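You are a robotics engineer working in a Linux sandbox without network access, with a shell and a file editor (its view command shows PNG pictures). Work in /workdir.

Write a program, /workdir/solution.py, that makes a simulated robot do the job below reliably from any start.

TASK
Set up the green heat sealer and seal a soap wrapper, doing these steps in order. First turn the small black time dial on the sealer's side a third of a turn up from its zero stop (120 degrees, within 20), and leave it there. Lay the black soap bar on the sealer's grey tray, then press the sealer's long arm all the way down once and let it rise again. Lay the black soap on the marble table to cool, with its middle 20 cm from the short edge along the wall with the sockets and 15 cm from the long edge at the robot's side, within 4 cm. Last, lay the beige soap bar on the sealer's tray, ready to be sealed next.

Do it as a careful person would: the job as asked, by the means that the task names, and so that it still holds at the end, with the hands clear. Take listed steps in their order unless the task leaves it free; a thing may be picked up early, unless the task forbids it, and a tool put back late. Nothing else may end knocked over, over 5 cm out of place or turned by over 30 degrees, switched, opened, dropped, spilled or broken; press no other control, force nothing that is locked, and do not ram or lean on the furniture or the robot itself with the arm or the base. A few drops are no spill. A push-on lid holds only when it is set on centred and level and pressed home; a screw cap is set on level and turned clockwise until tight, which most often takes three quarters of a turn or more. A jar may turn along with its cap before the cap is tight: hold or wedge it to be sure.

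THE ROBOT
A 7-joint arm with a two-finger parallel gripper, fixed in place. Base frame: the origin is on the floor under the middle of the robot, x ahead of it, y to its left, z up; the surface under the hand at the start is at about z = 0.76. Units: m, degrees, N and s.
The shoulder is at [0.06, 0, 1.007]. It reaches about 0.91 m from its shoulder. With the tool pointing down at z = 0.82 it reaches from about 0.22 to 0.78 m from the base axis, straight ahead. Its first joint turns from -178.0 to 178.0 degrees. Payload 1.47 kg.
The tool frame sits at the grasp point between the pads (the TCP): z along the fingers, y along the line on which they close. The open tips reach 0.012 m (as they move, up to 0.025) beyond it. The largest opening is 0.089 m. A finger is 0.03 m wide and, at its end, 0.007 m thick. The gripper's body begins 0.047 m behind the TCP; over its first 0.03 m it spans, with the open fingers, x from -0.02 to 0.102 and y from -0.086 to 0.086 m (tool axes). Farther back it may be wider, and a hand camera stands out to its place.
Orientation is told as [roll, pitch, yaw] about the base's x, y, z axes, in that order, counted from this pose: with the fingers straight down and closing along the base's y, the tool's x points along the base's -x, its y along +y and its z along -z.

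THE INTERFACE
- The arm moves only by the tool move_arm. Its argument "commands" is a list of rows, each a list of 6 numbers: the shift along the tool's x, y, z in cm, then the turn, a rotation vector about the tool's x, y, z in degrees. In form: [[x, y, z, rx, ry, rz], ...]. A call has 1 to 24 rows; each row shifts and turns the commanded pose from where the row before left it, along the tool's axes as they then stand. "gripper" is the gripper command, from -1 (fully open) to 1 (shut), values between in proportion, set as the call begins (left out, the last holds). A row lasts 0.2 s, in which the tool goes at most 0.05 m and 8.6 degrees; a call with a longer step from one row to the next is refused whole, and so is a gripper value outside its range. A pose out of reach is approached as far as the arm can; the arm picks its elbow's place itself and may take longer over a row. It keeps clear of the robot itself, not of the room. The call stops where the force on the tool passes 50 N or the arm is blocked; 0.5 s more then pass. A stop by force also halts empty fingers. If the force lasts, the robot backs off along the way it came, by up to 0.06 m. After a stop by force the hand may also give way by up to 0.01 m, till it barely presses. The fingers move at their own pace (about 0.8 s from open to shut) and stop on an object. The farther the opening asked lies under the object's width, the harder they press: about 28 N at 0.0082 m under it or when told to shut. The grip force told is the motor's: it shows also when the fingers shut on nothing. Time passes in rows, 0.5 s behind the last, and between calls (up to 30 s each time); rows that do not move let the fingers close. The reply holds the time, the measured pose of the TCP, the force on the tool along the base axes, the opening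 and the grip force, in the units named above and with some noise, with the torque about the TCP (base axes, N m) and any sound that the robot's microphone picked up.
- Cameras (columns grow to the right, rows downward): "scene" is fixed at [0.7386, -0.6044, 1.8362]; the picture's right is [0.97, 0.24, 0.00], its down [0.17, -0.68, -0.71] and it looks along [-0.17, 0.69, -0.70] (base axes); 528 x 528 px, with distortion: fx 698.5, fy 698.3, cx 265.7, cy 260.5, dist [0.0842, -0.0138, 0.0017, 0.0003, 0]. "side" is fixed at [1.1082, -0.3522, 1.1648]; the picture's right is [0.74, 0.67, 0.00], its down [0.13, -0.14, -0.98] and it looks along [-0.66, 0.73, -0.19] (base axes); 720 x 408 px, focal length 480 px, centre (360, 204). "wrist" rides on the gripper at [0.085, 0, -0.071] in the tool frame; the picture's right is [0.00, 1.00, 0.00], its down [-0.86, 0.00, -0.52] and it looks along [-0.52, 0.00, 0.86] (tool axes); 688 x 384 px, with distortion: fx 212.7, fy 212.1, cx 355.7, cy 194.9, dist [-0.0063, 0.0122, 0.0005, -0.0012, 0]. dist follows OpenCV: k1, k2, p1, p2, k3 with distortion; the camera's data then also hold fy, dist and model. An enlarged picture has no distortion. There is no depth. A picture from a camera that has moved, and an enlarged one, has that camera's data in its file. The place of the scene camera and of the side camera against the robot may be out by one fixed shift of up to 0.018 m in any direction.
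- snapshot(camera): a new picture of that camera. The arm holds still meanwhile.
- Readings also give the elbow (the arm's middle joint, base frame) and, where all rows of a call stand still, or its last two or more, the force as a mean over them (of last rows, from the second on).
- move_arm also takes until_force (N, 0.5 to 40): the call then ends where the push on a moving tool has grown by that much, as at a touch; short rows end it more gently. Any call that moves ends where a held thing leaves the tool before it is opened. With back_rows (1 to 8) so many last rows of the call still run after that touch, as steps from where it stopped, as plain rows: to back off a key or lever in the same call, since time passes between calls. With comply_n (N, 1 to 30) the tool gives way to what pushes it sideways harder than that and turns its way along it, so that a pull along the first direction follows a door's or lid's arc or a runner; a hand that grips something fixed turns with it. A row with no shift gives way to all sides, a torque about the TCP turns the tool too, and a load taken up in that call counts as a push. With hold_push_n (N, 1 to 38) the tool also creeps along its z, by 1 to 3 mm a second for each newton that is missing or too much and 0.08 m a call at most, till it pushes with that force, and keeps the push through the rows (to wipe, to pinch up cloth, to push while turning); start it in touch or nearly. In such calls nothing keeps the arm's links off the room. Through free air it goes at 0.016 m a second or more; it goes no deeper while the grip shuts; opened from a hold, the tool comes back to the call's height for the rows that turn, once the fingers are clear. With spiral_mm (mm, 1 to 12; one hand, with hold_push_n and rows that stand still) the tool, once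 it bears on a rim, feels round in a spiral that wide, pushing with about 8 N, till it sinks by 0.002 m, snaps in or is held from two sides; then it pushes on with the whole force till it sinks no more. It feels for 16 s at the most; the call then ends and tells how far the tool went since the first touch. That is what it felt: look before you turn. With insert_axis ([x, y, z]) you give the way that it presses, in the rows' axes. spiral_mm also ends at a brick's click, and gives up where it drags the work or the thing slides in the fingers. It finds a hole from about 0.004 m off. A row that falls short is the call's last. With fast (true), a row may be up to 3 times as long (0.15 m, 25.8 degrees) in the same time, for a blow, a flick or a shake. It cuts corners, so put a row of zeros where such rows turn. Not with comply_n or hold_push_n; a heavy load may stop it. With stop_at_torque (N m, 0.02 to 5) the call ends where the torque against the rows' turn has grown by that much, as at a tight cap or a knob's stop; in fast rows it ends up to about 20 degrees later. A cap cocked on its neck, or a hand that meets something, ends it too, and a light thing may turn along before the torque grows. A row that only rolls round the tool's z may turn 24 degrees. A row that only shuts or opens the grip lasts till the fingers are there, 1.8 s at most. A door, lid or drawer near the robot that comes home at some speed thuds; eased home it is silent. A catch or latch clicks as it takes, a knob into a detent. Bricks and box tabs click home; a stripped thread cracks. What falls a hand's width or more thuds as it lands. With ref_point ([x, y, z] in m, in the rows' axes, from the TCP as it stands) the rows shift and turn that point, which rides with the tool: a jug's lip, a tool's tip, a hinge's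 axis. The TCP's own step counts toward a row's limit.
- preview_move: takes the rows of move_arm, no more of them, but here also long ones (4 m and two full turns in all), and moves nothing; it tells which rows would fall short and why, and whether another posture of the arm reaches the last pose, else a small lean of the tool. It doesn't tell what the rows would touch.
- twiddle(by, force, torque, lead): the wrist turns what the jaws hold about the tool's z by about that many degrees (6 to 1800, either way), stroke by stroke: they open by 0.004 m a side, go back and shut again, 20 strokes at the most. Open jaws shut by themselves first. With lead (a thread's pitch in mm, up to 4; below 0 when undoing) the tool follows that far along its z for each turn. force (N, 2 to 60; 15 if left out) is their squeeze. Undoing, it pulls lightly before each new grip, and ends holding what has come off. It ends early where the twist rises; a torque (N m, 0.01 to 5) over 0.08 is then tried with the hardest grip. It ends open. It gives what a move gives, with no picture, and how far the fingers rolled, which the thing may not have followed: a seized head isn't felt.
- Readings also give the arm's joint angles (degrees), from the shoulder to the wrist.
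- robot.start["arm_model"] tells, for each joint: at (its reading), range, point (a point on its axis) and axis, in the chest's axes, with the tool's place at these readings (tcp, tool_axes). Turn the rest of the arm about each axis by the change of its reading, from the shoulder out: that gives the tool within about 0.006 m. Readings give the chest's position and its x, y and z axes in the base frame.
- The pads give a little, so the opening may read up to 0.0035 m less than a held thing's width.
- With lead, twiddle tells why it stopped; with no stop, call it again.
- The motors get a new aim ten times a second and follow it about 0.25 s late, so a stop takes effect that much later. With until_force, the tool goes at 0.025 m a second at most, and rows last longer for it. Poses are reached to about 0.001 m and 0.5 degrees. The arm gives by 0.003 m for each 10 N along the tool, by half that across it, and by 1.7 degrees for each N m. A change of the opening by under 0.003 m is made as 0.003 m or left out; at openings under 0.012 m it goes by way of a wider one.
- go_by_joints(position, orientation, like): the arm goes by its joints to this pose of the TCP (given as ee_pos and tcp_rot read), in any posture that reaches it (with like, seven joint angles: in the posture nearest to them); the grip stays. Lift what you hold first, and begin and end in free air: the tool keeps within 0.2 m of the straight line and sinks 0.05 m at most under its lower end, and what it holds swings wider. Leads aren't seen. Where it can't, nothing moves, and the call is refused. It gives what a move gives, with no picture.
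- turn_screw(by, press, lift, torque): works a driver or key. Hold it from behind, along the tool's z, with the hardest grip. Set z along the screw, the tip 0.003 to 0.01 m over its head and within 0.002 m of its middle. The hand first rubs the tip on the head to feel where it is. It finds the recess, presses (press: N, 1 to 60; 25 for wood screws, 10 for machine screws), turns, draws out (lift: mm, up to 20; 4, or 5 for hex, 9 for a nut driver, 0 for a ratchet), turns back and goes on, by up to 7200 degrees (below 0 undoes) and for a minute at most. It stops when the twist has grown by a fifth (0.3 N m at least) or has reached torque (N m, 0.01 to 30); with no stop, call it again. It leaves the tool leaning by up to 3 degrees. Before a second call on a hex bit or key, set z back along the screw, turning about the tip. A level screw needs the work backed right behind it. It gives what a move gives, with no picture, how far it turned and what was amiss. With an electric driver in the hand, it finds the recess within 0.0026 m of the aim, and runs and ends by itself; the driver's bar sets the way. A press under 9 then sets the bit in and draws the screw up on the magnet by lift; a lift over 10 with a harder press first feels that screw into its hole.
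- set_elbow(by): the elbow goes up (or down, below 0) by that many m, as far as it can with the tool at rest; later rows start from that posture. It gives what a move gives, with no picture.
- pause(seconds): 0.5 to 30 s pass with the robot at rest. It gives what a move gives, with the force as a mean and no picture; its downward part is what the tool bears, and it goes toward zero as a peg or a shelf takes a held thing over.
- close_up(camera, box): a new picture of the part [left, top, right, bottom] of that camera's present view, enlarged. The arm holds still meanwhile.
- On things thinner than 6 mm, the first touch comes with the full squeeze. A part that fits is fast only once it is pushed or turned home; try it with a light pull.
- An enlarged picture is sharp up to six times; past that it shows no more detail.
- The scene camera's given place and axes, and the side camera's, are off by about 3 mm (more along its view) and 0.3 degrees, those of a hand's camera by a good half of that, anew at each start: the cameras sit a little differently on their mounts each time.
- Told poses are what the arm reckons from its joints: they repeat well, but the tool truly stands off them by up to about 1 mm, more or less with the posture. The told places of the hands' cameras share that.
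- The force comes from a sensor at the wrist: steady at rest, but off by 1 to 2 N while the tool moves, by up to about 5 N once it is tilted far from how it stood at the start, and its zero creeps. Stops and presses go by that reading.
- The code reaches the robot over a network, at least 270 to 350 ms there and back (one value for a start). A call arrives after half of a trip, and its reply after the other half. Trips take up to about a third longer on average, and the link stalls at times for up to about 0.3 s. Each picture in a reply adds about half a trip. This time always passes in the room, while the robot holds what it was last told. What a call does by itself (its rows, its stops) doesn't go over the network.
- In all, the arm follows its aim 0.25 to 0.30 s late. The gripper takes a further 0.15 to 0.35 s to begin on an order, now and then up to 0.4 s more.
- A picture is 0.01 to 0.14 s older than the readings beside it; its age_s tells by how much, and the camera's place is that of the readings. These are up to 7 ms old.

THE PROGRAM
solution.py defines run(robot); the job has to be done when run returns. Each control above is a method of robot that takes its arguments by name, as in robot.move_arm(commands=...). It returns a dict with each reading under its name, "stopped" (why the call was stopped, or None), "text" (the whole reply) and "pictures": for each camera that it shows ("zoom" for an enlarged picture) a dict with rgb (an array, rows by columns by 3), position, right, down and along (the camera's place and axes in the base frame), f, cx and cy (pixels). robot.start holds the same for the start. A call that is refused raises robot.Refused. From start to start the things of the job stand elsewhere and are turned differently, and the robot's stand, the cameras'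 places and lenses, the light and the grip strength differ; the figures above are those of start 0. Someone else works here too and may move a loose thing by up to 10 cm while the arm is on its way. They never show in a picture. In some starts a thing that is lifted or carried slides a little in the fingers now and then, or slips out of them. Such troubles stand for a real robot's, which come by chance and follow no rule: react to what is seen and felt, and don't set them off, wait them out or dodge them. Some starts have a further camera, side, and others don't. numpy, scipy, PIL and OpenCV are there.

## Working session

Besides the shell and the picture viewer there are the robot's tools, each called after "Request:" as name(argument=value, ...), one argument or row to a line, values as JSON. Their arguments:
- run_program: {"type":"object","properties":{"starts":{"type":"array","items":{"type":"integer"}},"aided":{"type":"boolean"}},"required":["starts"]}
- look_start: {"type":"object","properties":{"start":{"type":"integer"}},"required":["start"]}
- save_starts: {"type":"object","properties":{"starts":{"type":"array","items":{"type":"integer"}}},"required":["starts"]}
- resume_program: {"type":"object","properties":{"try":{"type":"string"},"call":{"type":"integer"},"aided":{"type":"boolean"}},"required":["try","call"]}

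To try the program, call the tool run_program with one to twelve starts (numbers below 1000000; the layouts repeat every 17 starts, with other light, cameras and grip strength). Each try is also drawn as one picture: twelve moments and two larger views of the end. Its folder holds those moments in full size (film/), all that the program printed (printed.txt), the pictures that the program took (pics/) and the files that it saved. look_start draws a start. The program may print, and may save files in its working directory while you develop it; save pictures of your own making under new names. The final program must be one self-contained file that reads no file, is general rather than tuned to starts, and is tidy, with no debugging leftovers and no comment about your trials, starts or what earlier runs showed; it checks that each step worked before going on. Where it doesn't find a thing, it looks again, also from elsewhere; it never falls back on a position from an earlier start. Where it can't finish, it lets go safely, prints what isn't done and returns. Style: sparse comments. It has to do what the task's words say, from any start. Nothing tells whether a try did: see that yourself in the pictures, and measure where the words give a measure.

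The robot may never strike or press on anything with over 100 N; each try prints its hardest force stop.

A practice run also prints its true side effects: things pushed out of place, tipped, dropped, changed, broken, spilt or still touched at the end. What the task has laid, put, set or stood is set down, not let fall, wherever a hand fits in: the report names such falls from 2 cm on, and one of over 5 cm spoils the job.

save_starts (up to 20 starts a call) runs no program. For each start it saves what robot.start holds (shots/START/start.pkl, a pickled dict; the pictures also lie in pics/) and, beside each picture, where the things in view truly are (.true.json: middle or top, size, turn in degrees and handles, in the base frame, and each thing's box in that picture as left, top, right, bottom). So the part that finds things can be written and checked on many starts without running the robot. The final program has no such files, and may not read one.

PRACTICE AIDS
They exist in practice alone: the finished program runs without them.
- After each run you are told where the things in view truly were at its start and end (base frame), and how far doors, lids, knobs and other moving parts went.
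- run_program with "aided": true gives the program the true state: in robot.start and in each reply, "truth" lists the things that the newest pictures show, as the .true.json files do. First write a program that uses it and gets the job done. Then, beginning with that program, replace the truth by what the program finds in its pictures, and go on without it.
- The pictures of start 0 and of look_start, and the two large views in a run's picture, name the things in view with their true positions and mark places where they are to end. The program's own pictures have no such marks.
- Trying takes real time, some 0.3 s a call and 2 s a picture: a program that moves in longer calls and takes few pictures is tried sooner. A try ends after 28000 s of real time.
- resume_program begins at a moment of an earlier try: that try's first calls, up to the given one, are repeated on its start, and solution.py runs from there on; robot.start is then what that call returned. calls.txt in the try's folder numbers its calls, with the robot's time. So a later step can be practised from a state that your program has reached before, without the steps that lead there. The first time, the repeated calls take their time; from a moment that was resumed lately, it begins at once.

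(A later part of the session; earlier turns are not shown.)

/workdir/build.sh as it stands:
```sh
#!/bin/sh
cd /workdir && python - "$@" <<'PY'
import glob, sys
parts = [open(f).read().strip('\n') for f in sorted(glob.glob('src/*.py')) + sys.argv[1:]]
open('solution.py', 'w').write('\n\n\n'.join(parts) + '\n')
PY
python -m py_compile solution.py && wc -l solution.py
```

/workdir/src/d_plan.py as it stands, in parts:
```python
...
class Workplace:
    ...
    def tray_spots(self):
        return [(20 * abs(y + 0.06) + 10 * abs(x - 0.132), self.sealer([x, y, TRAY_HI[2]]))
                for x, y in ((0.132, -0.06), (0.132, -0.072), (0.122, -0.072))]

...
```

View /workdir/dev/m1.png

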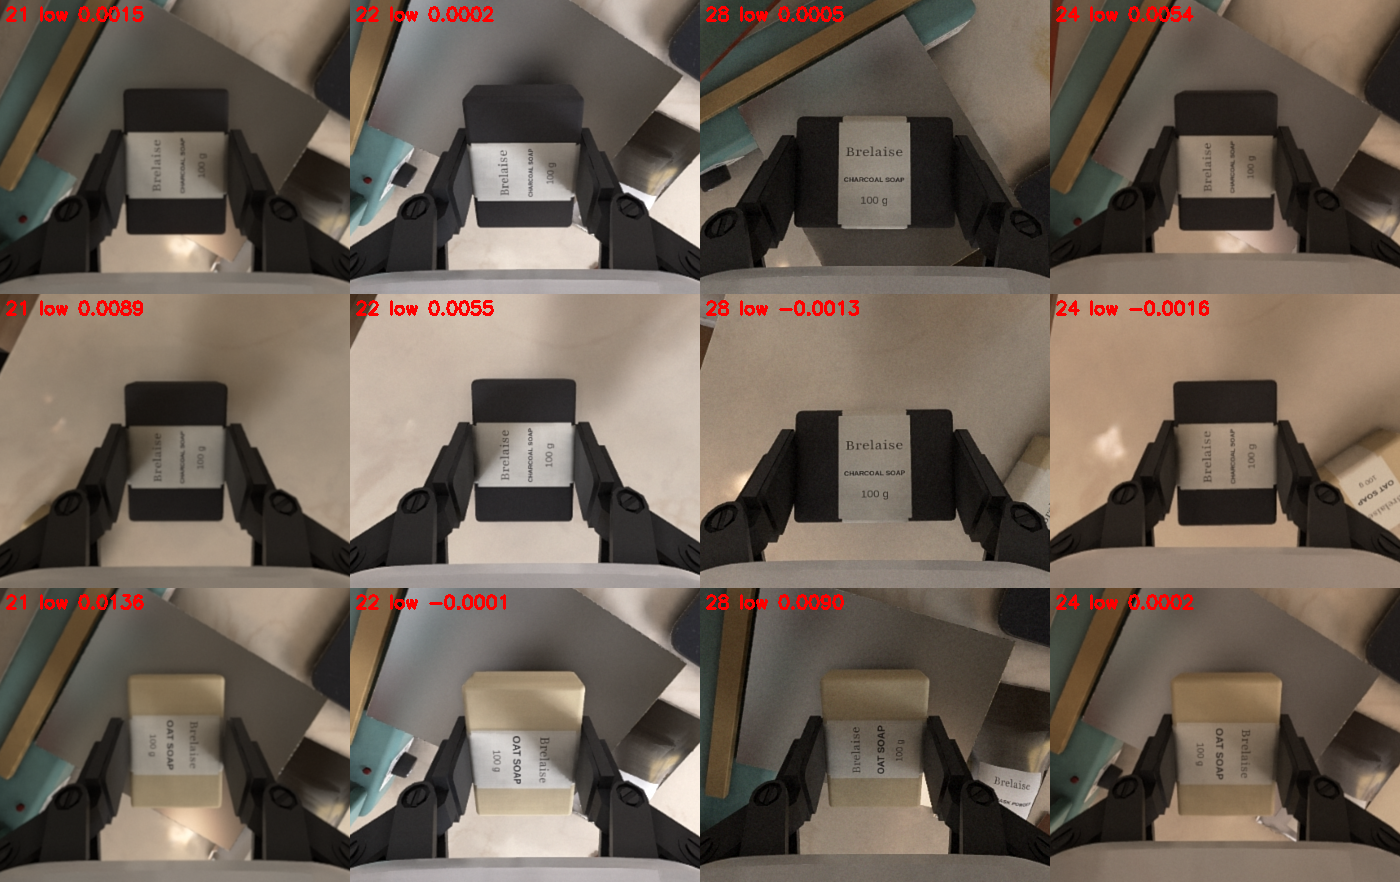

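```bash
cd /workdir && python - <<'EOF'
p='src/d_plan.py'; s=open(p).read()
a='''                for x, y in ((0.132, -0.06), (0.132, -0.072), (0.122, -0.072))]'''
assert a in s
s=s.replace(a,'''                for x, y in product((0.132, 0.122), (-0.06, -0.066, -0.072))]''')
open(p,'w').write(s)
EOF
./build.sh dev/hooks.py
```

```text
1299 solution.py
```

Request:
run_program(
  starts=[29,30,31,32,33,1003,1004,1005,1006,1007,1008,1009],
)

```text
start 29: the program ran to its end; ended at 227 s after 113 calls; force stops 0; side effects: none; picture: runs/014_start29/film.png
truly, at the start (base frame, m): sealer time dial middle [0.62, 0.242, 0.79], turned to 0.0 degrees (shut 0.0, open 240.0); soap bar middle [0.276, 0.052, 0.772], turned -170.0 degrees; sealer tray top [0.755, 0.221, 0.818], turned 0.0 degrees; sealer arm middle [0.743, 0.29, 0.912], turned to 22.0 degrees (shut 22.0, open 0.0); soap bar middle [0.472, 0.043, 0.772], turned 2.0 degrees
truly, at the end (base frame, m): sealer time dial middle [0.62, 0.242, 0.79], turned to 122.3 degrees (shut 0.0, open 240.0); soap bar middle [0.363, 0.196, 0.772], turned 105.0 degrees; sealer tray top [0.755, 0.221, 0.818], turned 0.0 degrees; sealer arm middle [0.743, 0.29, 0.912], turned to 22.0 degrees (shut 22.0, open 0.0); marble table top [0.8, -0.565, 0.76], turned -90.0 degrees; soap bar middle [0.75, 0.181, 0.83], turned 30.0 degrees; heat sealer plug middle [0.515, 0.408, 0.93], turned 0.0 degrees; zip pouch middle [0.715, 0.025, 0.776], turned -86.0 degrees; heat sealer middle [0.725, 0.212, 0.81], turned 0.0 degrees; heat sealer cord middle [0.523, 0.372, 0.804]
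truly, parts that move: sealer time dial turns from 0 (shut) to 240 (open) degrees: 0 at the start, 0 to 122.3 on the way, 122.3 at the end; sealer arm turns from 22 (shut) to 0 (open) degrees: 22 at the start, -0 to 22 on the way, 22 at the end; parcel scale tare button slides from 0 (shut) to 2 (open) mm: -0 at the start, -0 to -0 on the way, -0 at the end; printer power key slides from 0 (shut) to 2 (open) mm: -0 at the start, -0 to -0 on the way, -0 at the end; printer lid turns from 0 (shut) to 100 (open) degrees: -0 at the start, -0 to -0 on the way, -0 at the end
Done: the dial is set, the black soap is sealed and cooling, the beige soap is on the tray.

start 30: the program ran to its end; ended at 368 s after 179 calls; force stops 0; side effects: none; picture: runs/014_start30/film.png
truly, at the start (base frame, m): sealer time dial middle [0.62, 0.343, 0.79], turned to 0.0 degrees (shut 0.0, open 240.0); soap bar middle [0.552, 0.15, 0.772], turned -177.0 degrees; sealer tray top [0.755, 0.321, 0.818], turned 0.0 degrees; sealer arm middle [0.743, 0.39, 0.912], turned to 22.0 degrees (shut 22.0, open 0.0); marble table top [0.8, -0.465, 0.76], turned -90.0 degrees; soap bar middle [0.455, 0.355, 0.772], turned -98.0 degrees; heat sealer plug middle [0.515, 0.508, 0.93], turned 0.0 degrees
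truly, at the end (base frame, m): sealer time dial middle [0.629, 0.339, 0.79], turned to 120.0 degrees (shut 0.0, open 240.0); soap bar middle [0.368, 0.299, 0.772], turned -104.0 degrees; sealer tray top [0.765, 0.325, 0.818], turned 3.0 degrees; sealer arm middle [0.749, 0.393, 0.912], turned to 22.0 degrees (shut 22.0, open 0.0); marble table top [0.8, -0.465, 0.76], turned -90.0 degrees; soap bar middle [0.762, 0.289, 0.83], turned -150.0 degrees; heat sealer plug middle [0.515, 0.508, 0.93], turned 0.0 degrees; zip pouch middle [0.715, 0.125, 0.776], turned -86.0 degrees; heat sealer middle [0.735, 0.315, 0.81], turned 3.0 degrees; heat sealer cord middle [0.525, 0.466, 0.804]
truly, parts that move: sealer time dial turns from 0 (shut) to 240 (open) degrees: 0 at the start, 0 to 120 on the way, 120 at the end; sealer arm turns from 22 (shut) to 0 (open) degrees: 22 at the start, -0 to 22 on the way, 22 at the end; parcel scale tare button slides from 0 (shut) to 2 (open) mm: -0 at the start, -0 to -0 on the way, -0 at the end; printer power key slides from 0 (shut) to 2 (open) mm: -0 at the start, -0 to -0 on the way, -0 at the end; printer lid turns from 0 (shut) to 100 (open) degrees: -0 at the start, -0 to -0 on the way, -0 at the end
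Done: the dial is set, the black soap is sealed and cooling, the beige soap is on the tray.

start 31: the program ran to its end; ended at 238 s after 114 calls; force stops 0; side effects: none; picture: runs/014_start31/film.png
truly, at the start (base frame, m): sealer time dial middle [0.62, 0.342, 0.79], turned to 0.0 degrees (shut 0.0, open 240.0); soap bar middle [0.483, 0.036, 0.772], turned -97.0 degrees; sealer tray top [0.755, 0.321, 0.818], turned 0.0 degrees; sealer arm middle [0.743, 0.39, 0.912], turned to 22.0 degrees (shut 22.0, open 0.0); marble table top [0.8, -0.465, 0.76], turned -90.0 degrees; soap bar middle [0.551, 0.135, 0.772], turned -21.0 degrees
truly, at the end (base frame, m): sealer time dial middle [0.62, 0.342, 0.79], turned to 120.8 degrees (shut 0.0, open 240.0); soap bar middle [0.367, 0.295, 0.772], turned -60.0 degrees; sealer tray top [0.755, 0.321, 0.818], turned 0.0 degrees; sealer arm middle [0.743, 0.39, 0.912], turned to 22.0 degrees (shut 22.0, open 0.0); marble table top [0.8, -0.465, 0.76], turned -90.0 degrees; soap bar middle [0.75, 0.285, 0.83], turned 30.0 degrees; heat sealer plug middle [0.515, 0.508, 0.93], turned 0.0 degrees; zip pouch middle [0.715, 0.125, 0.776], turned -86.0 degrees; heat sealer middle [0.725, 0.312, 0.81], turned 0.0 degrees; heat sealer cord middle [0.523, 0.472, 0.804]
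truly, parts that move: sealer time dial turns from 0 (shut) to 240 (open) degrees: 0 at the start, 0 to 120.8 on the way, 120.8 at the end; sealer arm turns from 22 (shut) to 0 (open) degrees: 22 at the start, -0 to 22 on the way, 22 at the end; parcel scale tare button slides from 0 (shut) to 2 (open) mm: -0 at the start, -0 to -0 on the way, -0 at the end; printer lid turns from 0 (shut) to 100 (open) degrees: -0 at the start, -0 to -0 on the way, -0 at the end
Done: the dial is set, the black soap is sealed and cooling, the beige soap is on the tray.

start 32: the program ran to its end; ended at 241 s after 117 calls; force stops 0; side effects: none; picture: runs/014_start32/film.png
truly, at the start (base frame, m): sealer time dial middle [0.62, 0.292, 0.79], turned to 0.0 degrees (shut 0.0, open 240.0); soap bar middle [0.429, -0.101, 0.772], turned 90.0 degrees; sealer tray top [0.755, 0.271, 0.818], turned 0.0 degrees; sealer arm middle [0.743, 0.34, 0.912], turned to 22.0 degrees (shut 22.0, open 0.0); marble table top [0.8, -0.515, 0.76], turned -90.0 degrees; soap bar middle [0.463, 0.144, 0.772], turned -81.0 degrees
truly, at the end (base frame, m): sealer time dial middle [0.62, 0.292, 0.79], turned to 120.6 degrees (shut 0.0, open 240.0); soap bar middle [0.368, 0.245, 0.772], turned -61.0 degrees; sealer tray top [0.755, 0.271, 0.818], turned 0.0 degrees; sealer arm middle [0.743, 0.34, 0.912], turned to 22.0 degrees (shut 22.0, open 0.0); marble table top [0.8, -0.515, 0.76], turned -90.0 degrees; soap bar middle [0.752, 0.231, 0.83], turned -150.0 degrees; heat sealer plug middle [0.515, 0.458, 0.93], turned 0.0 degrees; zip pouch middle [0.715, 0.075, 0.776], turned -86.0 degrees; heat sealer middle [0.725, 0.262, 0.81], turned 0.0 degrees; heat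 sealer cord middle [0.523, 0.422, 0.804]
truly, parts that move: sealer time dial turns from 0 (shut) to 240 (open) degrees: 0 at the start, 0 to 120.6 on the way, 120.6 at the end; sealer arm turns from 22 (shut) to 0 (open) degrees: 22 at the start, -0 to 22 on the way, 22 at the end; parcel scale tare button slides from 0 (shut) to 2 (open) mm: -0 at the start, -0 to -0 on the way, -0 at the end
Done: the dial is set, the black soap is sealed and cooling, the beige soap is on the tray.

start 33: the program ran to its end; ended at 243 s after 116 calls; force stops 0; side effects: none; picture: runs/014_start33/film.png
truly, at the start (base frame, m): sealer time dial middle [0.62, 0.292, 0.79], turned to 0.0 degrees (shut 0.0, open 240.0); soap bar middle [0.405, 0.222, 0.772], turned -63.0 degrees; sealer tray top [0.755, 0.271, 0.818], turned 0.0 degrees; sealer arm middle [0.743, 0.34, 0.912], turned to 22.0 degrees (shut 22.0, open 0.0); marble table top [0.8, -0.515, 0.76], turned -90.0 degrees; soap bar middle [0.334, 0.039, 0.772], turned 77.0 degrees; heat sealer plug middle [0.515, 0.458, 0.93], turned 0.0 degrees
truly, at the end (base frame, m): sealer time dial middle [0.62, 0.292, 0.79], turned to 119.8 degrees (shut 0.0, open 240.0); soap bar middle [0.366, 0.249, 0.772], turned -60.0 degrees; sealer tray top [0.755, 0.271, 0.818], turned 0.0 degrees; sealer arm middle [0.743, 0.34, 0.912], turned to 22.0 degrees (shut 22.0, open 0.0); marble table top [0.8, -0.515, 0.76], turned -90.0 degrees; soap bar middle [0.751, 0.229, 0.83], turned 30.0 degrees; heat sealer plug middle [0.515, 0.458, 0.93], turned 0.0 degrees; zip pouch middle [0.715, 0.075, 0.776], turned -86.0 degrees; heat sealer middle [0.725, 0.262, 0.81], turned 0.0 degrees; heat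 sealer cord middle [0.523, 0.422, 0.804]
truly, parts that move: sealer time dial turns from 0 (shut) to 240 (open) degrees: 0 at the start, 0 to 119.8 on the way, 119.8 at the end; sealer arm turns from 22 (shut) to 0 (open) degrees: 22 at the start, -0 to 22 on the way, 22 at the end; parcel scale tare button slides from 0 (shut) to 2 (open) mm: -0 at the start, -0 to -0 on the way, -0 at the end; printer power key slides from 0 (shut) to 2 (open) mm: -0 at the start, -0 to -0 on the way, -0 at the end; printer lid turns from 0 (shut) to 100 (open) degrees: -0 at the start, -0 to -0 on the way, -0 at the end
Done: the dial is set, the black soap is sealed and cooling, the beige soap is on the tray.

start 1003: the program ran to its end; ended at 231 s after 108 calls; force stops 0; side effects: none; picture: runs/014_start1003/film.png
truly, at the start (base frame, m): sealer time dial middle [0.62, 0.293, 0.79], turned to 0.0 degrees (shut 0.0, open 240.0); soap bar middle [0.475, 0.087, 0.772], turned 175.0 degrees; sealer tray top [0.755, 0.271, 0.818], turned 0.0 degrees; sealer arm middle [0.743, 0.34, 0.912], turned to 22.0 degrees (shut 22.0, open 0.0); marble table top [0.8, -0.515, 0.76], turned -90.0 degrees; soap bar middle [0.466, 0.238, 0.772], turned 113.0 degrees; heat sealer plug middle [0.515, 0.458, 0.93], turned 0.0 degrees
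truly, at the end (base frame, m): sealer time dial middle [0.62, 0.293, 0.79], turned to 116.9 degrees (shut 0.0, open 240.0); soap bar middle [0.358, 0.246, 0.772], turned 15.0 degrees; sealer tray top [0.755, 0.271, 0.818], turned 0.0 degrees; sealer arm middle [0.743, 0.34, 0.912], turned to 22.0 degrees (shut 22.0, open 0.0); marble table top [0.8, -0.515, 0.76], turned -90.0 degrees; soap bar middle [0.751, 0.236, 0.83], turned 30.0 degrees; heat sealer plug middle [0.515, 0.458, 0.93], turned 0.0 degrees; zip pouch middle [0.715, 0.075, 0.776], turned -86.0 degrees; heat sealer middle [0.725, 0.263, 0.81], turned 0.0 degrees; heat sealer cord middle [0.523, 0.422, 0.804]
truly, parts that move: sealer time dial turns from 0 (shut) to 240 (open) degrees: 0 at the start, 0 to 116.9 on the way, 116.9 at the end; sealer arm turns from 22 (shut) to 0 (open) degrees: 22 at the start, -0 to 22 on the way, 22 at the end; parcel scale tare button slides from 0 (shut) to 2 (open) mm: -0 at the start, -0 to -0 on the way, -0 at the end; printer power key slides from 0 (shut) to 2 (open) mm: -0 at the start, -0 to -0 on the way, -0 at the end; printer lid turns from 0 (shut) to 100 (open) degrees: -0 at the start, -0 to -0 on the way, -0 at the end
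Done: the dial is set, the black soap is sealed and cooling, the beige soap is on the tray.

start 1004: the program ran to its end; ended at 275 s after 131 calls; force stops 0; side effects: none; picture: runs/014_start1004/film.png
truly, at the start (base frame, m): sealer time dial middle [0.62, 0.293, 0.79], turned to 0.0 degrees (shut 0.0, open 240.0); soap bar middle [0.554, 0.074, 0.772], turned -6.0 degrees; sealer tray top [0.755, 0.271, 0.818], turned 0.0 degrees; sealer arm middle [0.743, 0.34, 0.912], turned to 22.0 degrees (shut 22.0, open 0.0); marble table top [0.8, -0.515, 0.76], turned -90.0 degrees; soap bar middle [0.495, 0.24, 0.772], turned -35.0 degrees; zip pouch middle [0.6, -0.08, 0.776], turned -8.0 degrees
truly, at the end (base frame, m): sealer time dial middle [0.62, 0.293, 0.79], turned to 117.3 degrees (shut 0.0, open 240.0); soap bar middle [0.361, 0.248, 0.772], turned -60.0 degrees; sealer tray top [0.755, 0.271, 0.818], turned 0.0 degrees; sealer arm middle [0.743, 0.34, 0.912], turned to 22.0 degrees (shut 22.0, open 0.0); marble table top [0.8, -0.515, 0.76], turned -90.0 degrees; soap bar middle [0.75, 0.236, 0.83], turned 30.0 degrees; heat sealer plug middle [0.515, 0.458, 0.93], turned 0.0 degrees; zip pouch middle [0.715, 0.075, 0.776], turned -86.0 degrees; heat sealer middle [0.725, 0.263, 0.81], turned 0.0 degrees; heat sealer cord middle [0.523, 0.422, 0.804]
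truly, parts that move: sealer time dial turns from 0 (shut) to 240 (open) degrees: 0 at the start, 0 to 117.3 on the way, 117.3 at the end; sealer arm turns from 22 (shut) to 0 (open) degrees: 22 at the start, -0 to 22 on the way, 22 at the end; parcel scale tare button slides from 0 (shut) to 2 (open) mm: -0 at the start, -0 to -0 on the way, -0 at the end; printer power key slides from 0 (shut) to 2 (open) mm: -0 at the start, -0 to -0 on the way, -0 at the end; printer lid turns from 0 (shut) to 100 (open) degrees: -0 at the start, -0 to -0 on the way, -0 at the end
Done: the dial is set, the black soap is sealed and cooling, the beige soap is on the tray.

start 1005: the program ran to its end; ended at 255 s after 123 calls; force stops 0; side effects: none; picture: runs/014_start1005/film.png
truly, at the start (base frame, m): sealer time dial middle [0.62, 0.292, 0.79], turned to 0.0 degrees (shut 0.0, open 240.0); soap bar middle [0.317, -0.046, 0.772], turned -158.0 degrees; sealer tray top [0.755, 0.271, 0.818], turned 0.0 degrees; sealer arm middle [0.743, 0.34, 0.912], turned to 22.0 degrees (shut 22.0, open 0.0); soap bar middle [0.426, 0.38, 0.772], turned -138.0 degrees
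truly, at the end (base frame, m): sealer time dial middle [0.62, 0.292, 0.79], turned to 119.3 degrees (shut 0.0, open 240.0); soap bar middle [0.369, 0.244, 0.772], turned 120.0 degrees; sealer tray top [0.755, 0.271, 0.818], turned 0.0 degrees; sealer arm middle [0.743, 0.34, 0.912], turned to 22.0 degrees (shut 22.0, open 0.0); marble table top [0.8, -0.515, 0.76], turned -90.0 degrees; soap bar middle [0.749, 0.238, 0.83], turned -150.0 degrees; heat sealer plug middle [0.515, 0.458, 0.93], turned 0.0 degrees; zip pouch middle [0.715, 0.075, 0.776], turned -86.0 degrees; heat sealer middle [0.725, 0.262, 0.81], turned 0.0 degrees; heat sealer cord middle [0.523, 0.422, 0.804]
truly, parts that move: sealer time dial turns from 0 (shut) to 240 (open) degrees: 0 at the start, 0 to 119.4 on the way, 119.3 at the end; sealer arm turns from 22 (shut) to 0 (open) degrees: 22 at the start, -0 to 22 on the way, 22 at the end; parcel scale tare button slides from 0 (shut) to 2 (open) mm: -0 at the start, -0 to -0 on the way, -0 at the end; printer power key slides from 0 (shut) to 2 (open) mm: -0 at the start, -0 to -0 on the way, -0 at the end; printer lid turns from 0 (shut) to 100 (open) degrees: -0 at the start, -0 to -0 on the way, -0 at the end
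Done: the dial is set, the black soap is sealed and cooling, the beige soap is on the tray.

start 1006: the program ran to its end; ended at 228 s after 107 calls; force stops 0; side effects: none; picture: runs/014_start1006/film.png
truly, at the start (base frame, m): sealer time dial middle [0.62, 0.293, 0.79], turned to 0.0 degrees (shut 0.0, open 240.0); soap bar middle [0.387, -0.116, 0.772], turned 103.0 degrees; sealer tray top [0.755, 0.271, 0.818], turned 0.0 degrees; sealer arm middle [0.743, 0.34, 0.912], turned to 22.0 degrees (shut 22.0, open 0.0); marble table top [0.8, -0.515, 0.76], turned -90.0 degrees; soap bar middle [0.468, 0.353, 0.772], turned 113.0 degrees; heat sealer plug middle [0.515, 0.458, 0.93], turned 0.0 degrees
truly, at the end (base frame, m): sealer time dial middle [0.62, 0.293, 0.79], turned to 120.6 degrees (shut 0.0, open 240.0); soap bar middle [0.363, 0.254, 0.772], turned 120.0 degrees; sealer tray top [0.755, 0.271, 0.818], turned 0.0 degrees; sealer arm middle [0.743, 0.34, 0.912], turned to 22.0 degrees (shut 22.0, open 0.0); marble table top [0.8, -0.515, 0.76], turned -90.0 degrees; soap bar middle [0.755, 0.23, 0.83], turned 30.0 degrees; heat sealer plug middle [0.515, 0.458, 0.93], turned 0.0 degrees; zip pouch middle [0.715, 0.075, 0.776], turned -86.0 degrees; heat sealer middle [0.725, 0.262, 0.81], turned 0.0 degrees; heat sealer cord middle [0.523, 0.422, 0.804]
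truly, parts that move: sealer time dial turns from 0 (shut) to 240 (open) degrees: 0 at the start, 0 to 120.6 on the way, 120.6 at the end; sealer arm turns from 22 (shut) to 0 (open) degrees: 22 at the start, -0 to 22 on the way, 22 at the end; parcel scale tare button slides from 0 (shut) to 2 (open) mm: -0 at the start, -0 to -0 on the way, -0 at the end; printer power key slides from 0 (shut) to 2 (open) mm: -0 at the start, -0 to -0 on the way, -0 at the end; printer lid turns from 0 (shut) to 100 (open) degrees: -0 at the start, -0 to -0 on the way, -0 at the end
Done: the dial is set, the black soap is sealed and cooling, the beige soap is on the tray.

start 1007: the program ran to its end; ended at 267 s after 119 calls; force stops 0; side effects: none; picture: runs/014_start1007/film.png
truly, at the start (base frame, m): sealer time dial middle [0.62, 0.292, 0.79], turned to 0.0 degrees (shut 0.0, open 240.0); soap bar middle [0.411, 0.121, 0.772], turned 109.0 degrees; sealer tray top [0.755, 0.271, 0.818], turned 0.0 degrees; sealer arm middle [0.743, 0.34, 0.912], turned to 22.0 degrees (shut 22.0, open 0.0); soap bar middle [0.327, 0.107, 0.772], turned -87.0 degrees
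truly, at the end (base frame, m): sealer time dial middle [0.62, 0.292, 0.79], turned to 115.5 degrees (shut 0.0, open 240.0); soap bar middle [0.36, 0.253, 0.772], turned -60.0 degrees; sealer tray top [0.755, 0.271, 0.818], turned 0.0 degrees; sealer arm middle [0.743, 0.34, 0.912], turned to 22.0 degrees (shut 22.0, open 0.0); marble table top [0.8, -0.515, 0.76], turned -90.0 degrees; soap bar middle [0.75, 0.233, 0.83], turned -150.0 degrees; heat sealer plug middle [0.515, 0.458, 0.93], turned 0.0 degrees; zip pouch middle [0.715, 0.075, 0.776], turned -86.0 degrees; heat sealer middle [0.725, 0.262, 0.81], turned 0.0 degrees; heat sealer cord middle [0.523, 0.422, 0.804]
truly, parts that move: sealer time dial turns from 0 (shut) to 240 (open) degrees: 0 at the start, 0 to 115.5 on the way, 115.5 at the end; sealer arm turns from 22 (shut) to 0 (open) degrees: 22 at the start, -0 to 22 on the way, 22 at the end; parcel scale tare button slides from 0 (shut) to 2 (open) mm: -0 at the start, -0 to -0 on the way, -0 at the end; printer lid turns from 0 (shut) to 100 (open) degrees: -0 at the start, -0 to -0 on the way, -0 at the end
Done: the dial is set, the black soap is sealed and cooling, the beige soap is on the tray.

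start 1008: the program ran to its end; ended at 227 s after 106 calls; force stops 0; side effects: none; picture: runs/014_start1008/film.png
truly, at the start (base frame, m): sealer time dial middle [0.62, 0.293, 0.79], turned to 0.0 degrees (shut 0.0, open 240.0); soap bar middle [0.385, -0.092, 0.772], turned 1.0 degrees; sealer tray top [0.755, 0.271, 0.818], turned 0.0 degrees; sealer arm middle [0.743, 0.34, 0.912], turned to 22.0 degrees (shut 22.0, open 0.0); marble table top [0.8, -0.515, 0.76], turned -90.0 degrees; soap bar middle [0.48, 0.018, 0.772], turned -177.0 degrees
truly, at the end (base frame, m): sealer time dial middle [0.62, 0.293, 0.79], turned to 121.7 degrees (shut 0.0, open 240.0); soap bar middle [0.367, 0.248, 0.772], turned 120.0 degrees; sealer tray top [0.755, 0.271, 0.818], turned 0.0 degrees; sealer arm middle [0.743, 0.34, 0.912], turned to 22.0 degrees (shut 22.0, open 0.0); marble table top [0.8, -0.515, 0.76], turned -90.0 degrees; soap bar middle [0.741, 0.226, 0.83], turned -150.0 degrees; heat sealer plug middle [0.515, 0.458, 0.93], turned 0.0 degrees; zip pouch middle [0.715, 0.075, 0.776], turned -86.0 degrees; heat sealer middle [0.725, 0.262, 0.81], turned 0.0 degrees; heat sealer cord middle [0.523, 0.422, 0.804]
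truly, parts that move: sealer time dial turns from 0 (shut) to 240 (open) degrees: 0 at the start, 0 to 121.7 on the way, 121.7 at the end; sealer arm turns from 22 (shut) to 0 (open) degrees: 22 at the start, -0 to 22 on the way, 22 at the end; parcel scale tare button slides from 0 (shut) to 2 (open) mm: -0 at the start, -0 to -0 on the way, -0 at the end; printer power key slides from 0 (shut) to 2 (open) mm: -0 at the start, -0 to -0 on the way, -0 at the end; printer lid turns from 0 (shut) to 100 (open) degrees: -0 at the start, -0 to -0 on the way, -0 at the end
Done: the dial is set, the black soap is sealed and cooling, the beige soap is on the tray.

start 1009: the program ran to its end; ended at 280 s after 135 calls; force stops 0; side effects: none; picture: runs/014_start1009/film.png
truly, at the start (base frame, m): sealer time dial middle [0.62, 0.293, 0.79], turned to 0.0 degrees (shut 0.0, open 240.0); soap bar middle [0.388, 0.21, 0.772], turned -88.0 degrees; sealer tray top [0.755, 0.271, 0.818], turned 0.0 degrees; sealer arm middle [0.743, 0.34, 0.912], turned to 22.0 degrees (shut 22.0, open 0.0); marble table top [0.8, -0.515, 0.76], turned -90.0 degrees; soap bar middle [0.488, -0.014, 0.772], turned -85.0 degrees; heat sealer plug middle [0.515, 0.458, 0.93], turned 0.0 degrees
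truly, at the end (base frame, m): sealer time dial middle [0.62, 0.293, 0.79], turned to 118.2 degrees (shut 0.0, open 240.0); soap bar middle [0.361, 0.251, 0.772], turned -45.0 degrees; sealer tray top [0.755, 0.271, 0.818], turned 0.0 degrees; sealer arm middle [0.743, 0.34, 0.912], turned to 22.0 degrees (shut 22.0, open 0.0); marble table top [0.8, -0.515, 0.76], turned -90.0 degrees; soap bar middle [0.752, 0.239, 0.83], turned -150.0 degrees; heat sealer plug middle [0.515, 0.458, 0.93], turned 0.0 degrees; zip pouch middle [0.715, 0.075, 0.776], turned -86.0 degrees; heat sealer middle [0.725, 0.263, 0.81], turned 0.0 degrees; heat sealer cord middle [0.523, 0.422, 0.804]
truly, parts that move: sealer time dial turns from 0 (shut) to 240 (open) degrees: 0 at the start, 0 to 118.2 on the way, 118.2 at the end; sealer arm turns from 22 (shut) to 0 (open) degrees: 22 at the start, -0 to 22 on the way, 22 at the end; parcel scale tare button slides from 0 (shut) to 2 (open) mm: -0 at the start, -0 to -0 on the way, -0 at the end
Done: the dial is set, the black soap is sealed and cooling, the beige soap is on the tray.
```

```bash
cd /workdir && python dev/brief.py 014 | sed 's/stopped in row [0-9]*: the held thing left the tool; the commanded pose is *//g'
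```

```text
014_start29 J i d0 d0 T d122 pick-bl ok low1 laid seal i thud#58 i pick-bl ok low1 laid pick-be pick-be ok low1 laid loc-bl i
014_start30 J i d0 d0 T d119 pick-bl ok [#41 ] LOST pick-bl pick-bl ok [#64 ] LOST pick-bl ok low1 laid loc-bl seal i thud#103 i J pick-bl loc-bl pick-bl loc-bl pick-bl ok low1 laid pick-be J ok [#153 ] LOST pick-be ok low4 laid loc-bl i
014_start31 J i d0 d0 T d121 pick-bl pick-bl ok low5 laid seal i thud#67 i pick-bl ok low-2 laid pick-be ok low7 laid loc-bl i
014_start32 J i d0 d0 T d120 pick-bl ok low1 laid seal i thud#58 i pick-bl pick-bl ok low-1 laid pick-be J ok low-0 laid loc-bl i
014_start33 J i d0 d0 T d120 pick-bl pick-bl ok low0 laid seal i thud#67 i pick-bl ok low2 laid pick-be ok low-0 laid loc-bl i
014_start1003 J i d0 d0 T d117 pick-bl ok low0 laid seal i thud#58 i pick-bl ok low0 laid pick-be J ok low1 laid loc-bl i
014_start1004 J i d0 d0 T d117 pick-bl pick-bl ok [#50 ] LOST pick-bl ok low4 laid seal i thud#80 i pick-bl ok low0 laid pick-be ok low6 laid loc-bl J i
014_start1005 J i d0 d0 T d119 pick-bl ok low1 laid seal i thud#59 i pick-bl ok [#76 ] LOST pick-bl J ok low0 laid pick-be ok low7 laid loc-bl i
014_start1006 J i d0 d0 T d120 pick-bl ok low1 laid seal i thud#59 i pick-bl ok low-0 laid pick-be ok low7 laid loc-bl i
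014_start1007 J i d0 d0 T d115 pick-bl pick-bl ok low-0 laid seal i J thud#70 i pick-bl ok low1 laid pick-be J ok low0 laid loc-bl i
014_start1008 J i d0 d0 T d122 pick-bl ok low1 laid seal i thud#59 i pick-bl ok low-0 laid pick-be ok low-0 laid loc-bl i
014_start1009 J i d0 d1 T d118 pick-bl ok low8 laid seal i thud#59 i pick-bl ok [#78 ] LOST pick-bl pick-bl J ok low1 laid pick-be ok low0 laid loc-bl i
```

```bash
cd /workdir && grep -v -E "find_soap \['beige|snapshot|> travel|> carry|< carry" runs/014_start30/dev.log | sed -n '/> load black/,$p' | cut -c1-175 | sed 's/ q \[.*\]//; s/   */ /g' | sed -n '1,175p' | grep -v -E "^ ?(> rise|> aim)" | cut -c1-130
```

```text
> load black
 > bring black
 < plan_grasp ['black'] <[0.5505 0.1514 0.7894] h2.9 t18.0 l0.0 w0.055 o0.077>
 > transfer black <[0.5505 0.1514 0.7894] h2.9 t18.0 l0.0 w0.055 o0.077>
 > pick black <[0.5505 0.1514 0.7894] h2.9 t18.0 l0.0 w0.055 o0.077>
 #33 move_ 16 {'gripper': -0.73} t 69.7 [0.5494, 0.1519, 0.8893] F [-0.4, 0.0, -0.3] w 0.0768 0.1 
 < find_soap ['black'] (<[0.5531 0.1513 0.7718] h3.6 t-0.0 l0.0>, 0.7849)
 #35 move_ 5 t 72.5 [0.5495, 0.1502, 0.823] F [-0.4, -0.2, -0.3] w 0.0768 0.0 
 < find_soap ['black'] (<[0.5525 0.1507 0.7718] h3.5 t-0.0 l0.0>, 0.7868)
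 #37 move_ 1 t 74.6 [0.5498, 0.1507, 0.8244] F [-0.3, -0.2, -0.4] w 0.0768 0.1 
 #38 move_ 12 {'until_force': 5} t 77.9 [0.5486, 0.1508, 0.7887] F [-0.2, 0.1, -0.5] w 0.0768 0.1 
 < find_soap ['black'] (<[0.5527 0.1505 0.7718] h4.5 t-0.0 l0.0>, 0.7513)
 #40 move_ 1 {'gripper': 1.0} t 80.9 [0.5487, 0.1506, 0.7892] F [-0.25, -0.03, -0.24] w 0.0547 27.4 
 < pick ['black'] <[0.5489 0.1504 0.7892] h3.5 t18.0 l0.0 w0.055 o0.077>
 > lay black <[0.5489 0.1504 0.7892] h3.5 t18.0 l0.0 w0.055 o0.077>
 #41 move_ 5 t 83.0 [0.5481, 0.151, 0.8243] F [-0.6, 0.1, -0.5] w 0.0239 2.6 stopped in row 5: the held thing left the tool; the c
 < lay ['black'] False
 #42 move_ 1 {'gripper': -0.55} t 85.2 [0.548, 0.1511, 0.8243] F [-0.41, -0.02, -0.43] w 0.0684 0.2 
 #43 move_ 3 t 86.7 [0.5478, 0.151, 0.8595] F [-0.2, 0.2, -0.6] w 0.0684 0.1 
 #44 move_ 2 t 88.1 [0.548, 0.1513, 0.9245] F [-0.3, 0.0, -0.4] w 0.0684 0.0 
 < find_soap ['black'] (<[0.5518 0.1524 0.7718] h2.4 t-0.0 l0.0>, 0.7965)
 < plan_grasp ['black'] <[0.5481 0.1523 0.7892] h2.4 t18.0 l0.0 w0.055 o0.077>
 > transfer black <[0.5481 0.1523 0.7892] h2.4 t18.0 l0.0 w0.055 o0.077>
 > pick black <[0.5481 0.1523 0.7892] h2.4 t18.0 l0.0 w0.055 o0.077>
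 #46 move_ 3 {'gripper': -0.73} t 90.8 [0.5479, 0.1528, 0.889] F [-0.2, 0.0, -0.4] w 0.0764 0.1 
 < find_soap ['black'] (<[0.5518 0.1526 0.7718] h2.5 t-0.0 l0.0>, 0.7850)
 #48 move_ 5 t 93.7 [0.5484, 0.1519, 0.824] F [-0.2, -0.1, -0.3] w 0.0764 0.0 
 < find_soap ['black'] (<[0.6103 0.1813 0.7873] h156.4 t-0.0 l90.0>, 0.2284)
 #50 move_ 1 {'gripper': -0.73} t 95.8 [0.5486, 0.152, 0.8245] F [-0.27, -0.02, -0.31] w 0.0764 0.2 
 #51 move_ 3 t 97.3 [0.5477, 0.1521, 0.8597] F [-0.2, -0.2, -0.5] w 0.0764 0.1 
 #52 move_ 2 t 98.6 [0.548, 0.1523, 0.9241] F [-0.6, 0.1, -0.7] w 0.0764 0.1 
 < find_soap ['black'] (<[0.5435 0.2081 0.7718] h1.9 t-0.0 l0.0>, 0.8188)
 < plan_grasp ['black'] <[0.5472 0.2082 0.7892] h-178.1 t18.0 l0.0 w0.055 o0.077>
 > transfer black <[0.5472 0.2082 0.7892] h-178.1 t18.0 l0.0 w0.055 o0.077>
 > pick black <[0.5472 0.2082 0.7892] h-178.1 t18.0 l0.0 w0.055 o0.077>
 #54 move_ 24 {'gripper': -0.73} t 106.4 [0.5476, 0.2043, 0.8914] F [0.9, -0.4, 0.1] w 0.0764 0.1 
 #55 move_ 3 {'gripper': -0.73} t 107.9 [0.5476, 0.2079, 0.8895] F [0.6, -0.2, 0.0] w 0.0764 0.0 
 < find_soap ['black'] (<[0.5426 0.2071 0.7718] h1.1 t-0.0 l0.0>, 0.7686)
 #57 move_ 5 t 110.7 [0.5464, 0.2077, 0.8243] F [0.5, -0.1, 0.2] w 0.0764 0.1 
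 < find_soap ['black'] (<[0.5429 0.2073 0.7718] h1.6 t-0.0 l0.0>, 0.7504)
 #59 move_ 1 t 112.9 [0.5464, 0.2068, 0.8239] F [0.8, -0.5, 0.3] w 0.0764 0.0 
 #60 move_ 12 {'until_force': 5} t 116.2 [0.5471, 0.2078, 0.7904] F [0.7, -0.1, 0.3] w 0.0764 0.1 
 < find_soap ['black'] (<[0.5428 0.2073 0.7718] h1.2 t-0.0 l0.0>, 0.6854)
 #62 move_ 1 {'gripper': 1.0} t 119.2 [0.5469, 0.2076, 0.7904] F [0.57, -0.45, 0.1] w 0.0547 27.0 
 < pick ['black'] <[0.5465 0.2074 0.7892] h-178.4 t18.0 l0.0 w0.055 o0.077>
 > lay black <[0.5465 0.2074 0.7892] h-178.4 t18.0 l0.0 w0.055 o0.077>
 #63 move_ 5 t 121.1 [0.5474, 0.2077, 0.8249] F [0.6, -0.3, -1.2] w 0.0547 26.5 
 #64 move_ 23 t 124.6 [0.6558, 0.2466, 0.866] F [0.6, -0.3, 0.0] w 0.0 13.3 stopped in row 12: the held thing left the tool; the c
 < lay ['black'] False
 #65 move_ 1 {'gripper': -0.55} t 126.5 [0.6557, 0.2469, 0.866] F [0.45, -0.19, -0.31] w 0.0684 0.0 
 #66 move_ 3 t 128.0 [0.6553, 0.2466, 0.9008] F [0.6, -0.3, -0.1] w 0.0684 0.0 
 #67 move_ 2 t 129.3 [0.6555, 0.2467, 0.9654] F [0.5, -0.3, -0.7] w 0.0684 0.1 
 < find_soap ['black'] (<[0.6408 0.2345 0.7718] h106.3 t-0.0 l0.0>, 0.7661)
 < plan_grasp ['black'] <[0.6391 0.234 0.7831] h16.3 t18.0 l0.0 w0.080 o0.089>
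 > transfer black <[0.6391 0.234 0.7831] h16.3 t18.0 l0.0 w0.080 o0.089>
 > pick black <[0.6391 0.234 0.7831] h16.3 t18.0 l0.0 w0.080 o0.089>
 #69 move_ 13 {'gripper': -1.0} t 134.0 [0.639, 0.2339, 0.8838] F [-0.1, 0.0, -0.5] w 0.0885 0.0 
 < find_soap ['black'] (<[0.6414 0.2349 0.7718] h104.0 t-0.0 l0.0>, 0.7961)
 #71 move_ 5 t 136.8 [0.6404, 0.2343, 0.8177] F [-0.1, 0.1, -0.4] w 0.0885 0.0 
 < find_soap ['black'] (<[0.6408 0.2348 0.7718] h104.2 t-0.0 l0.0>, 0.7557)
 #73 move_ 1 t 139.1 [0.6389, 0.2344, 0.8181] F [-0.1, 0.7, -0.7] w 0.0885 0.0 
 #74 move_ 12 {'until_force': 5} t 142.4 [0.6387, 0.235, 0.7831] F [-0.1, 0.1, -0.7] w 0.0885 0.0 
 < find_soap ['black'] (<[0.6389 0.2333 0.7718] h99.9 t-0.0 l0.0>, 0.7216)
 #76 move_ 1 {'gripper': 1.0} t 145.4 [0.6387, 0.2347, 0.7836] F [-0.43, -0.19, 0.81] w 0.0806 26.7 
 < pick ['black'] <[0.6392 0.2344 0.7831] h14.2 t18.0 l0.0 w0.080 o0.089>
 > lay black <[0.6392 0.2344 0.7831] h14.2 t18.0 l0.0 w0.080 o0.089>
 #77 move_ 5 t 147.5 [0.6387, 0.2348, 0.8183] F [-0.2, 0.0, -1.6] w 0.0806 26.7 
 #78 move_ 6 t 149.6 [0.7506, 0.2766, 0.877] F [-0.2, 0.1, -1.6] w 0.0802 26.2 
 < find_sealer (<[0.6266 0.3459 0.7898] h3.6 t-0.0 l0.0>, 0.8481)
 #80 move_ 4 t 152.1 [0.7515, 0.2801, 0.875] F [-0.1, 0.0, -1.6] w 0.0802 26.6 
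 < find_sealer (<[0.6274 0.3456 0.7898] h3.7 t-0.0 l0.0>, 0.8200)
 > lower <[0.7517 0.2805 0.8411] h45.0 t18.0 l0.0>
 #82 pause 0 t 154.2 [0.7515, 0.2801, 0.875] F [-0.24, -0.09, -1.54] w 0.0802 26.6 
 #83 move_ 24 {'until_force': 4} t 159.8 [0.752, 0.2805, 0.8419] F [-0.2, -0.1, 0.2] w 0.0802 26.3 stopped in row 24: the force on
 #84 pause 0 t 161.2 [0.7521, 0.2805, 0.8419] F [-0.39, -0.1, -0.27] w 0.0802 26.2 
 < lower 0.0008
 < lay ['black'] True
 #85 move_ 1 {'gripper': -1.0} t 162.4 [0.7512, 0.2806, 0.8417] F [-0.16, -0.17, -0.44] w 0.0889 0.0 
 #86 move_ 3 t 164.1 [0.7517, 0.2798, 0.877] F [-0.2, -0.3, -0.2] w 0.0889 0.1 
 #87 move_ 2 t 165.5 [0.7519, 0.2799, 0.9415] F [-0.1, 0.1, -0.5] w 0.0889 0.1 
 < find_soap ['black'] (<[0.7512 0.2833 0.8298] h134.8 t-0.0 l0.0>, 0.5670)
 > locate black
 #89 move_ 16 {'gripper': -1.0} t 170.7 [0.4695, 0.1171, 1.1805] F [-0.2, -0.4, -1.2] w 0.0889 0.1 
 < find_soap ['black'] (<[0.6641 0.1457 0.7873] h46.7 t-0.0 l90.0>, 0.1886)
 #91 move_ 8 {'gripper': -1.0} t 174.2 [0.6154, 0.2158, 1.1494] F [-0.5, 0.4, -1.0] w 0.0889 0.0 
 < find_soap ['black'] (<[0.7534 0.284 0.8298] h141.5 t-0.0 l0.0>, 0.6113)
 < locate ['black'] <[0.7534 0.284 0.8298] h141.5 t-0.0 l0.0>
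 < transfer ['black'] <[0.7534 0.284 0.8298] h141.5 t-0.0 l0.0>
> seal 
 > touch_handle 
 > inspect_sealer 
 #93 move_ 2 {'gripper': -1.0} t 176.4 [0.6145, 0.2143, 1.1497] F [-0.6, -0.1, -0.9] w 0.0889 0.1 
 < find_sealer (<[0.6286 0.3459 0.7898] h3.7 t-0.0 l0.0>, 0.9126)
 < find_soap ['black'] (<[0.754 0.2841 0.8298] h140.6 t-0.0 l0.0>, 0.6048)
 < lever_angle 22
 < inspect_sealer ({black:<[0.754 0.2841 0.8298] h140.6 t-0.0 l0.0>}, 22)
 #95 move_ 24 {'gripper': 1.0} t 184.3 [0.752, 0.3776, 1.0522] F [-0.9, 0.1, -1.6] w 0.0 22.0 
 #96 move_ 2 {'gripper': 1.0} t 186.4 [0.7757, 0.3922, 1.0278] F [-1.0, 0.2, -1.7] w 0.0 21.5 
 #97 move_ 3 {'until_force': 5} t 188.5 [0.7851, 0.3919, 1.0042] F [-0.5, 0.1, -1.5] w 0.0 22.0 
 #98 move_ 15 {'until_force': 2} t 191.6 [0.7913, 0.3929, 0.99] F [-0.8, 0.2, -0.9] w 0.0 21.9 stopped in row 11: the force on the
 > press_home 
 #99 move_ 21 {'until_force': 15} t 196.7 [0.8196, 0.3944, 0.9105] F [-2.2, 0.0, 3.8] w 0.0 20.9 
 #100 pause 0 t 198.1 [0.8196, 0.3944, 0.9106] F [-2.37, -0.22, 3.76] w 0.0 20.9 
 #101 move_ 15 t 201.9 [0.8204, 0.3946, 0.9052] F [0.9, 1.0, 4.5] w 0.0 21.1 
 #102 pause 0 t 203.8 [0.8204, 0.3946, 0.9052] F [0.9, 1.01, 4.54] w 0.0 21.0 
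 #103 move_ 15 t 207.7 [0.8205, 0.3944, 0.9004] F [-0.3, 0.2, 6.1] w 0.0 21.2 thud 
 #104 pause 0 t 209.5 [0.8205, 0.3944, 0.9004] F [-0.37, 0.31, 6.01] w 0.0 21.2 
 #105 move_ 15 t 213.4 [0.8203, 0.3943, 0.9002] F [-3.5, -1.4, 11.7] w 0.0 20.6 
 #106 pause 0 t 215.3 [0.8203, 0.3943, 0.9002] F [-3.49, -1.46, 11.73] w 0.0 21.1 
 < press_home True
 #107 move_ 15 t 219.2 [0.7919, 0.3922, 0.9778] F [-0.9, -0.8, 1.5] w 0.0 21.9 
 #108 move_ 7 t 221.6 [0.7719, 0.3916, 1.0334] F [-0.8, 0.3, -2.0] w 0.0 22.3 
 > inspect_sealer 
 > unwind 
 #109 move_ 17 t 225.9 [0.4682, 0.1204, 1.1808] F [-1.1, 0.3, -1.7] w 0.0 21.5 
 #110 go_by 0 t 228.3 [0.4689, 0.1195, 1.1797] F [-0.3, -0.1, -1.0] w 0.0 21.8 
 #111 move_ 8 {'gripper': -1.0} t 230.9 [0.6149, 0.2143, 1.1499] F [-0.9, 0.0, -1.0] w 0.0889 0.1 
 < find_sealer (<[0.6283 0.3463 0.7898] h3.7 t-0.0 l0.0>, 0.9103)
 < find_soap ['black'] (<[0.7499 0.2793 0.8298] h137.9 t-0.0 l0.0>, 0.6224)
 < lever_angle 22
 < inspect_sealer ({black:<[0.7499 0.2793 0.8298] h137.9 t-0.0 l0.0>}, 22)
> cool 
 > bring black
 < plan_grasp ['black'] <[0.7483 0.2775 0.8423] h47.9 t26.0 l0.0 w0.080 o0.089>
 > transfer black <[0.7483 0.2775 0.8423] h47.9 t26.0 l0.0 w0.080 o0.089>
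 > pick black <[0.7483 0.2775 0.8423] h47.9 t26.0 l0.0 w0.080 o0.089>
 #113 move_ 11 {'gripper': -1.0} t 235.4 [0.7488, 0.2774, 0.9417] F [-0.1, -0.1, -0.9] w 0.0889 0.0 
 < find_soap ['black'] (<[0.75 0.282 0.8298] h132.7 t-0.0 l0.0>, 0.5671)
 > locate black
 #115 move_ 16 {'gripper': -1.0} t 240.7 [0.4679, 0.1187, 1.1801] F [-0.4, -0.2, -1.2] w 0.0889 0.1 
 < find_soap ['black'] (<[0.675 0.1457 0.7718] h63.5 t-0.0 l0.0>, 0.2139)
 #117 move_ 8 {'gripper': -1.0} t 244.3 [0.6151, 0.2145, 1.1496] F [-0.8, 0.1, -1.2] w 0.0889 0.1 
 < find_soap ['black'] (<[0.751 0.281 0.8298] h136.6 t-0.0 l0.0>, 0.6421)
 < locate ['black'] <[0.751 0.281 0.8298] h136.6 t-0.0 l0.0>
 < plan_grasp ['black'] <[0.7411 0.2705 0.8423] h46.6 t26.0 l-0.0 w0.080 o0.089>
 > transfer black <[0.7411 0.2705 0.8423] h46.6 t26.0 l-0.0 w0.080 o0.089>
 > pick black <[0.7411 0.2705 0.8423] h46.6 t26.0 l-0.0 w0.080 o0.089>
 #119 move_ 10 {'gripper': -1.0} t 248.5 [0.742, 0.2697, 0.9421] F [-0.3, 0.0, -1.1] w 0.0889 0.1 
 < find_soap ['black'] (<[0.7504 0.2823 0.8298] h134.5 t-0.0 l0.0>, 0.5902)
 > locate black
 #121 move_ 16 {'gripper': -1.0} t 253.8 [0.4674, 0.1186, 1.1797] F [-0.5, 0.0, -0.7] w 0.0889 0.0 
 < find_soap ['black'] (<[0.6663 0.1469 0.7873] h45.2 t-0.0 l90.0>, 0.1820)
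 #123 move_ 8 {'gripper': -1.0} t 257.5 [0.6147, 0.2153, 1.1493] F [-0.9, 0.1, -1.1] w 0.0889 0.0 
 < find_soap ['black'] (<[0.7539 0.2842 0.8298] h140.4 t-0.0 l0.0>, 0.6197)
 < locate ['black'] <[0.7539 0.2842 0.8298] h140.4 t-0.0 l0.0>
 < plan_grasp ['black'] <[0.7595 0.2911 0.8431] h50.4 t35.0 l0.0 w0.080 o0.089>
 > transfer black <[0.7595 0.2911 0.8431] h50.4 t35.0 l0.0 w0.080 o0.089>
 > pick black <[0.7595 0.2911 0.8431] h50.4 t35.0 l0.0 w0.080 o0.089>
 #125 move_ 11 {'gripper': -1.0} t 262.0 [0.7601, 0.291, 0.942] F [-0.2, 0.1, -1.0] w 0.0889 0.0 
 < find_soap ['black'] (<[0.7514 0.2822 0.8298] h134.4 t-0.0 l0.0>, 0.6059)
 #127 move_ 5 t 265.1 [0.7576, 0.2885, 0.8786] F [-0.4, -0.1, -1.2] w 0.0889 0.1 
 < find_soap ['black'] (<[0.7521 0.2818 0.8298] h134.3 t-0.0 l0.0>, 0.6134)
 #129 move_ 1 t 267.2 [0.7579, 0.2878, 0.8776] F [-0.5, 0.0, -1.4] w 0.0889 0.0 
 #130 move_ 12 {'until_force': 5} t 270.5 [0.7591, 0.2886, 0.8435] F [-0.3, 0.1, -1.1] w 0.0889 0.1 
 < find_soap ['black'] (<[0.7534 0.2828 0.8298] h133.7 t-0.0 l0.0>, 0.7854)
 #132 move_ 1 {'gripper': 1.0} t 273.4 [0.7591, 0.2886, 0.8439] F [-0.43, -0.02, -1.07] w 0.0806 27.2 
 < pick ['black'] <[0.7585 0.288 0.8431] h44.3 t35.0 l0.0 w0.080 o0.089>
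 > lay black <[0.7585 0.288 0.8431] h44.3 t35.0 l0.0 w0.080 o0.089>
 #133 move_ 5 t 275.3 [0.7583, 0.2886, 0.8783] F [-0.6, 0.2, -2.3] w 0.0806 26.5 
 #134 move_ 19 t 280.0 [0.3587, 0.2995, 0.8193] F [1.0, -0.3, -1.8] w 0.0806 26.3 
 > lower <[0.3586 0.3001 0.7852] h165.0 t35.0 l0.0>
 #136 pause 0 t 282.1 [0.3591, 0.2994, 0.8195] F [0.95, -0.34, -1.64] w 0.0806 26.5 
 #137 move_ 24 {'until_force': 4} t 287.5 [0.3594, 0.3003, 0.7859] F [1.0, -0.6, -0.3] w 0.0806 26.7 stopped in row 23: the force
 #138 pause 0 t 288.8 [0.3594, 0.3003, 0.7859] F [0.9, -0.31, -0.35] w 0.0806 26.9 
 < lower 0.0007
 < lay ['black'] True
 #139 move_ 1 {'gripper': -1.0} t 290.3 [0.3594, 0.3003, 0.7859] F [1.01, -0.29, -0.53] w 0.0889 0.1 
 #140 move_ 3 t 291.8 [0.359, 0.2995, 0.8215] F [1.0, -0.3, -0.9] w 0.0889 0.1 
 #141 move_ 2 t 293.3 [0.359, 0.3002, 0.8866] F [1.0, -0.1, -0.9] w 0.0889 0.1 
 < find_soap ['black'] (<[0.3684 0.2987 0.7718] h76.4 t-0.0 l0.0>, 0.8017)
```

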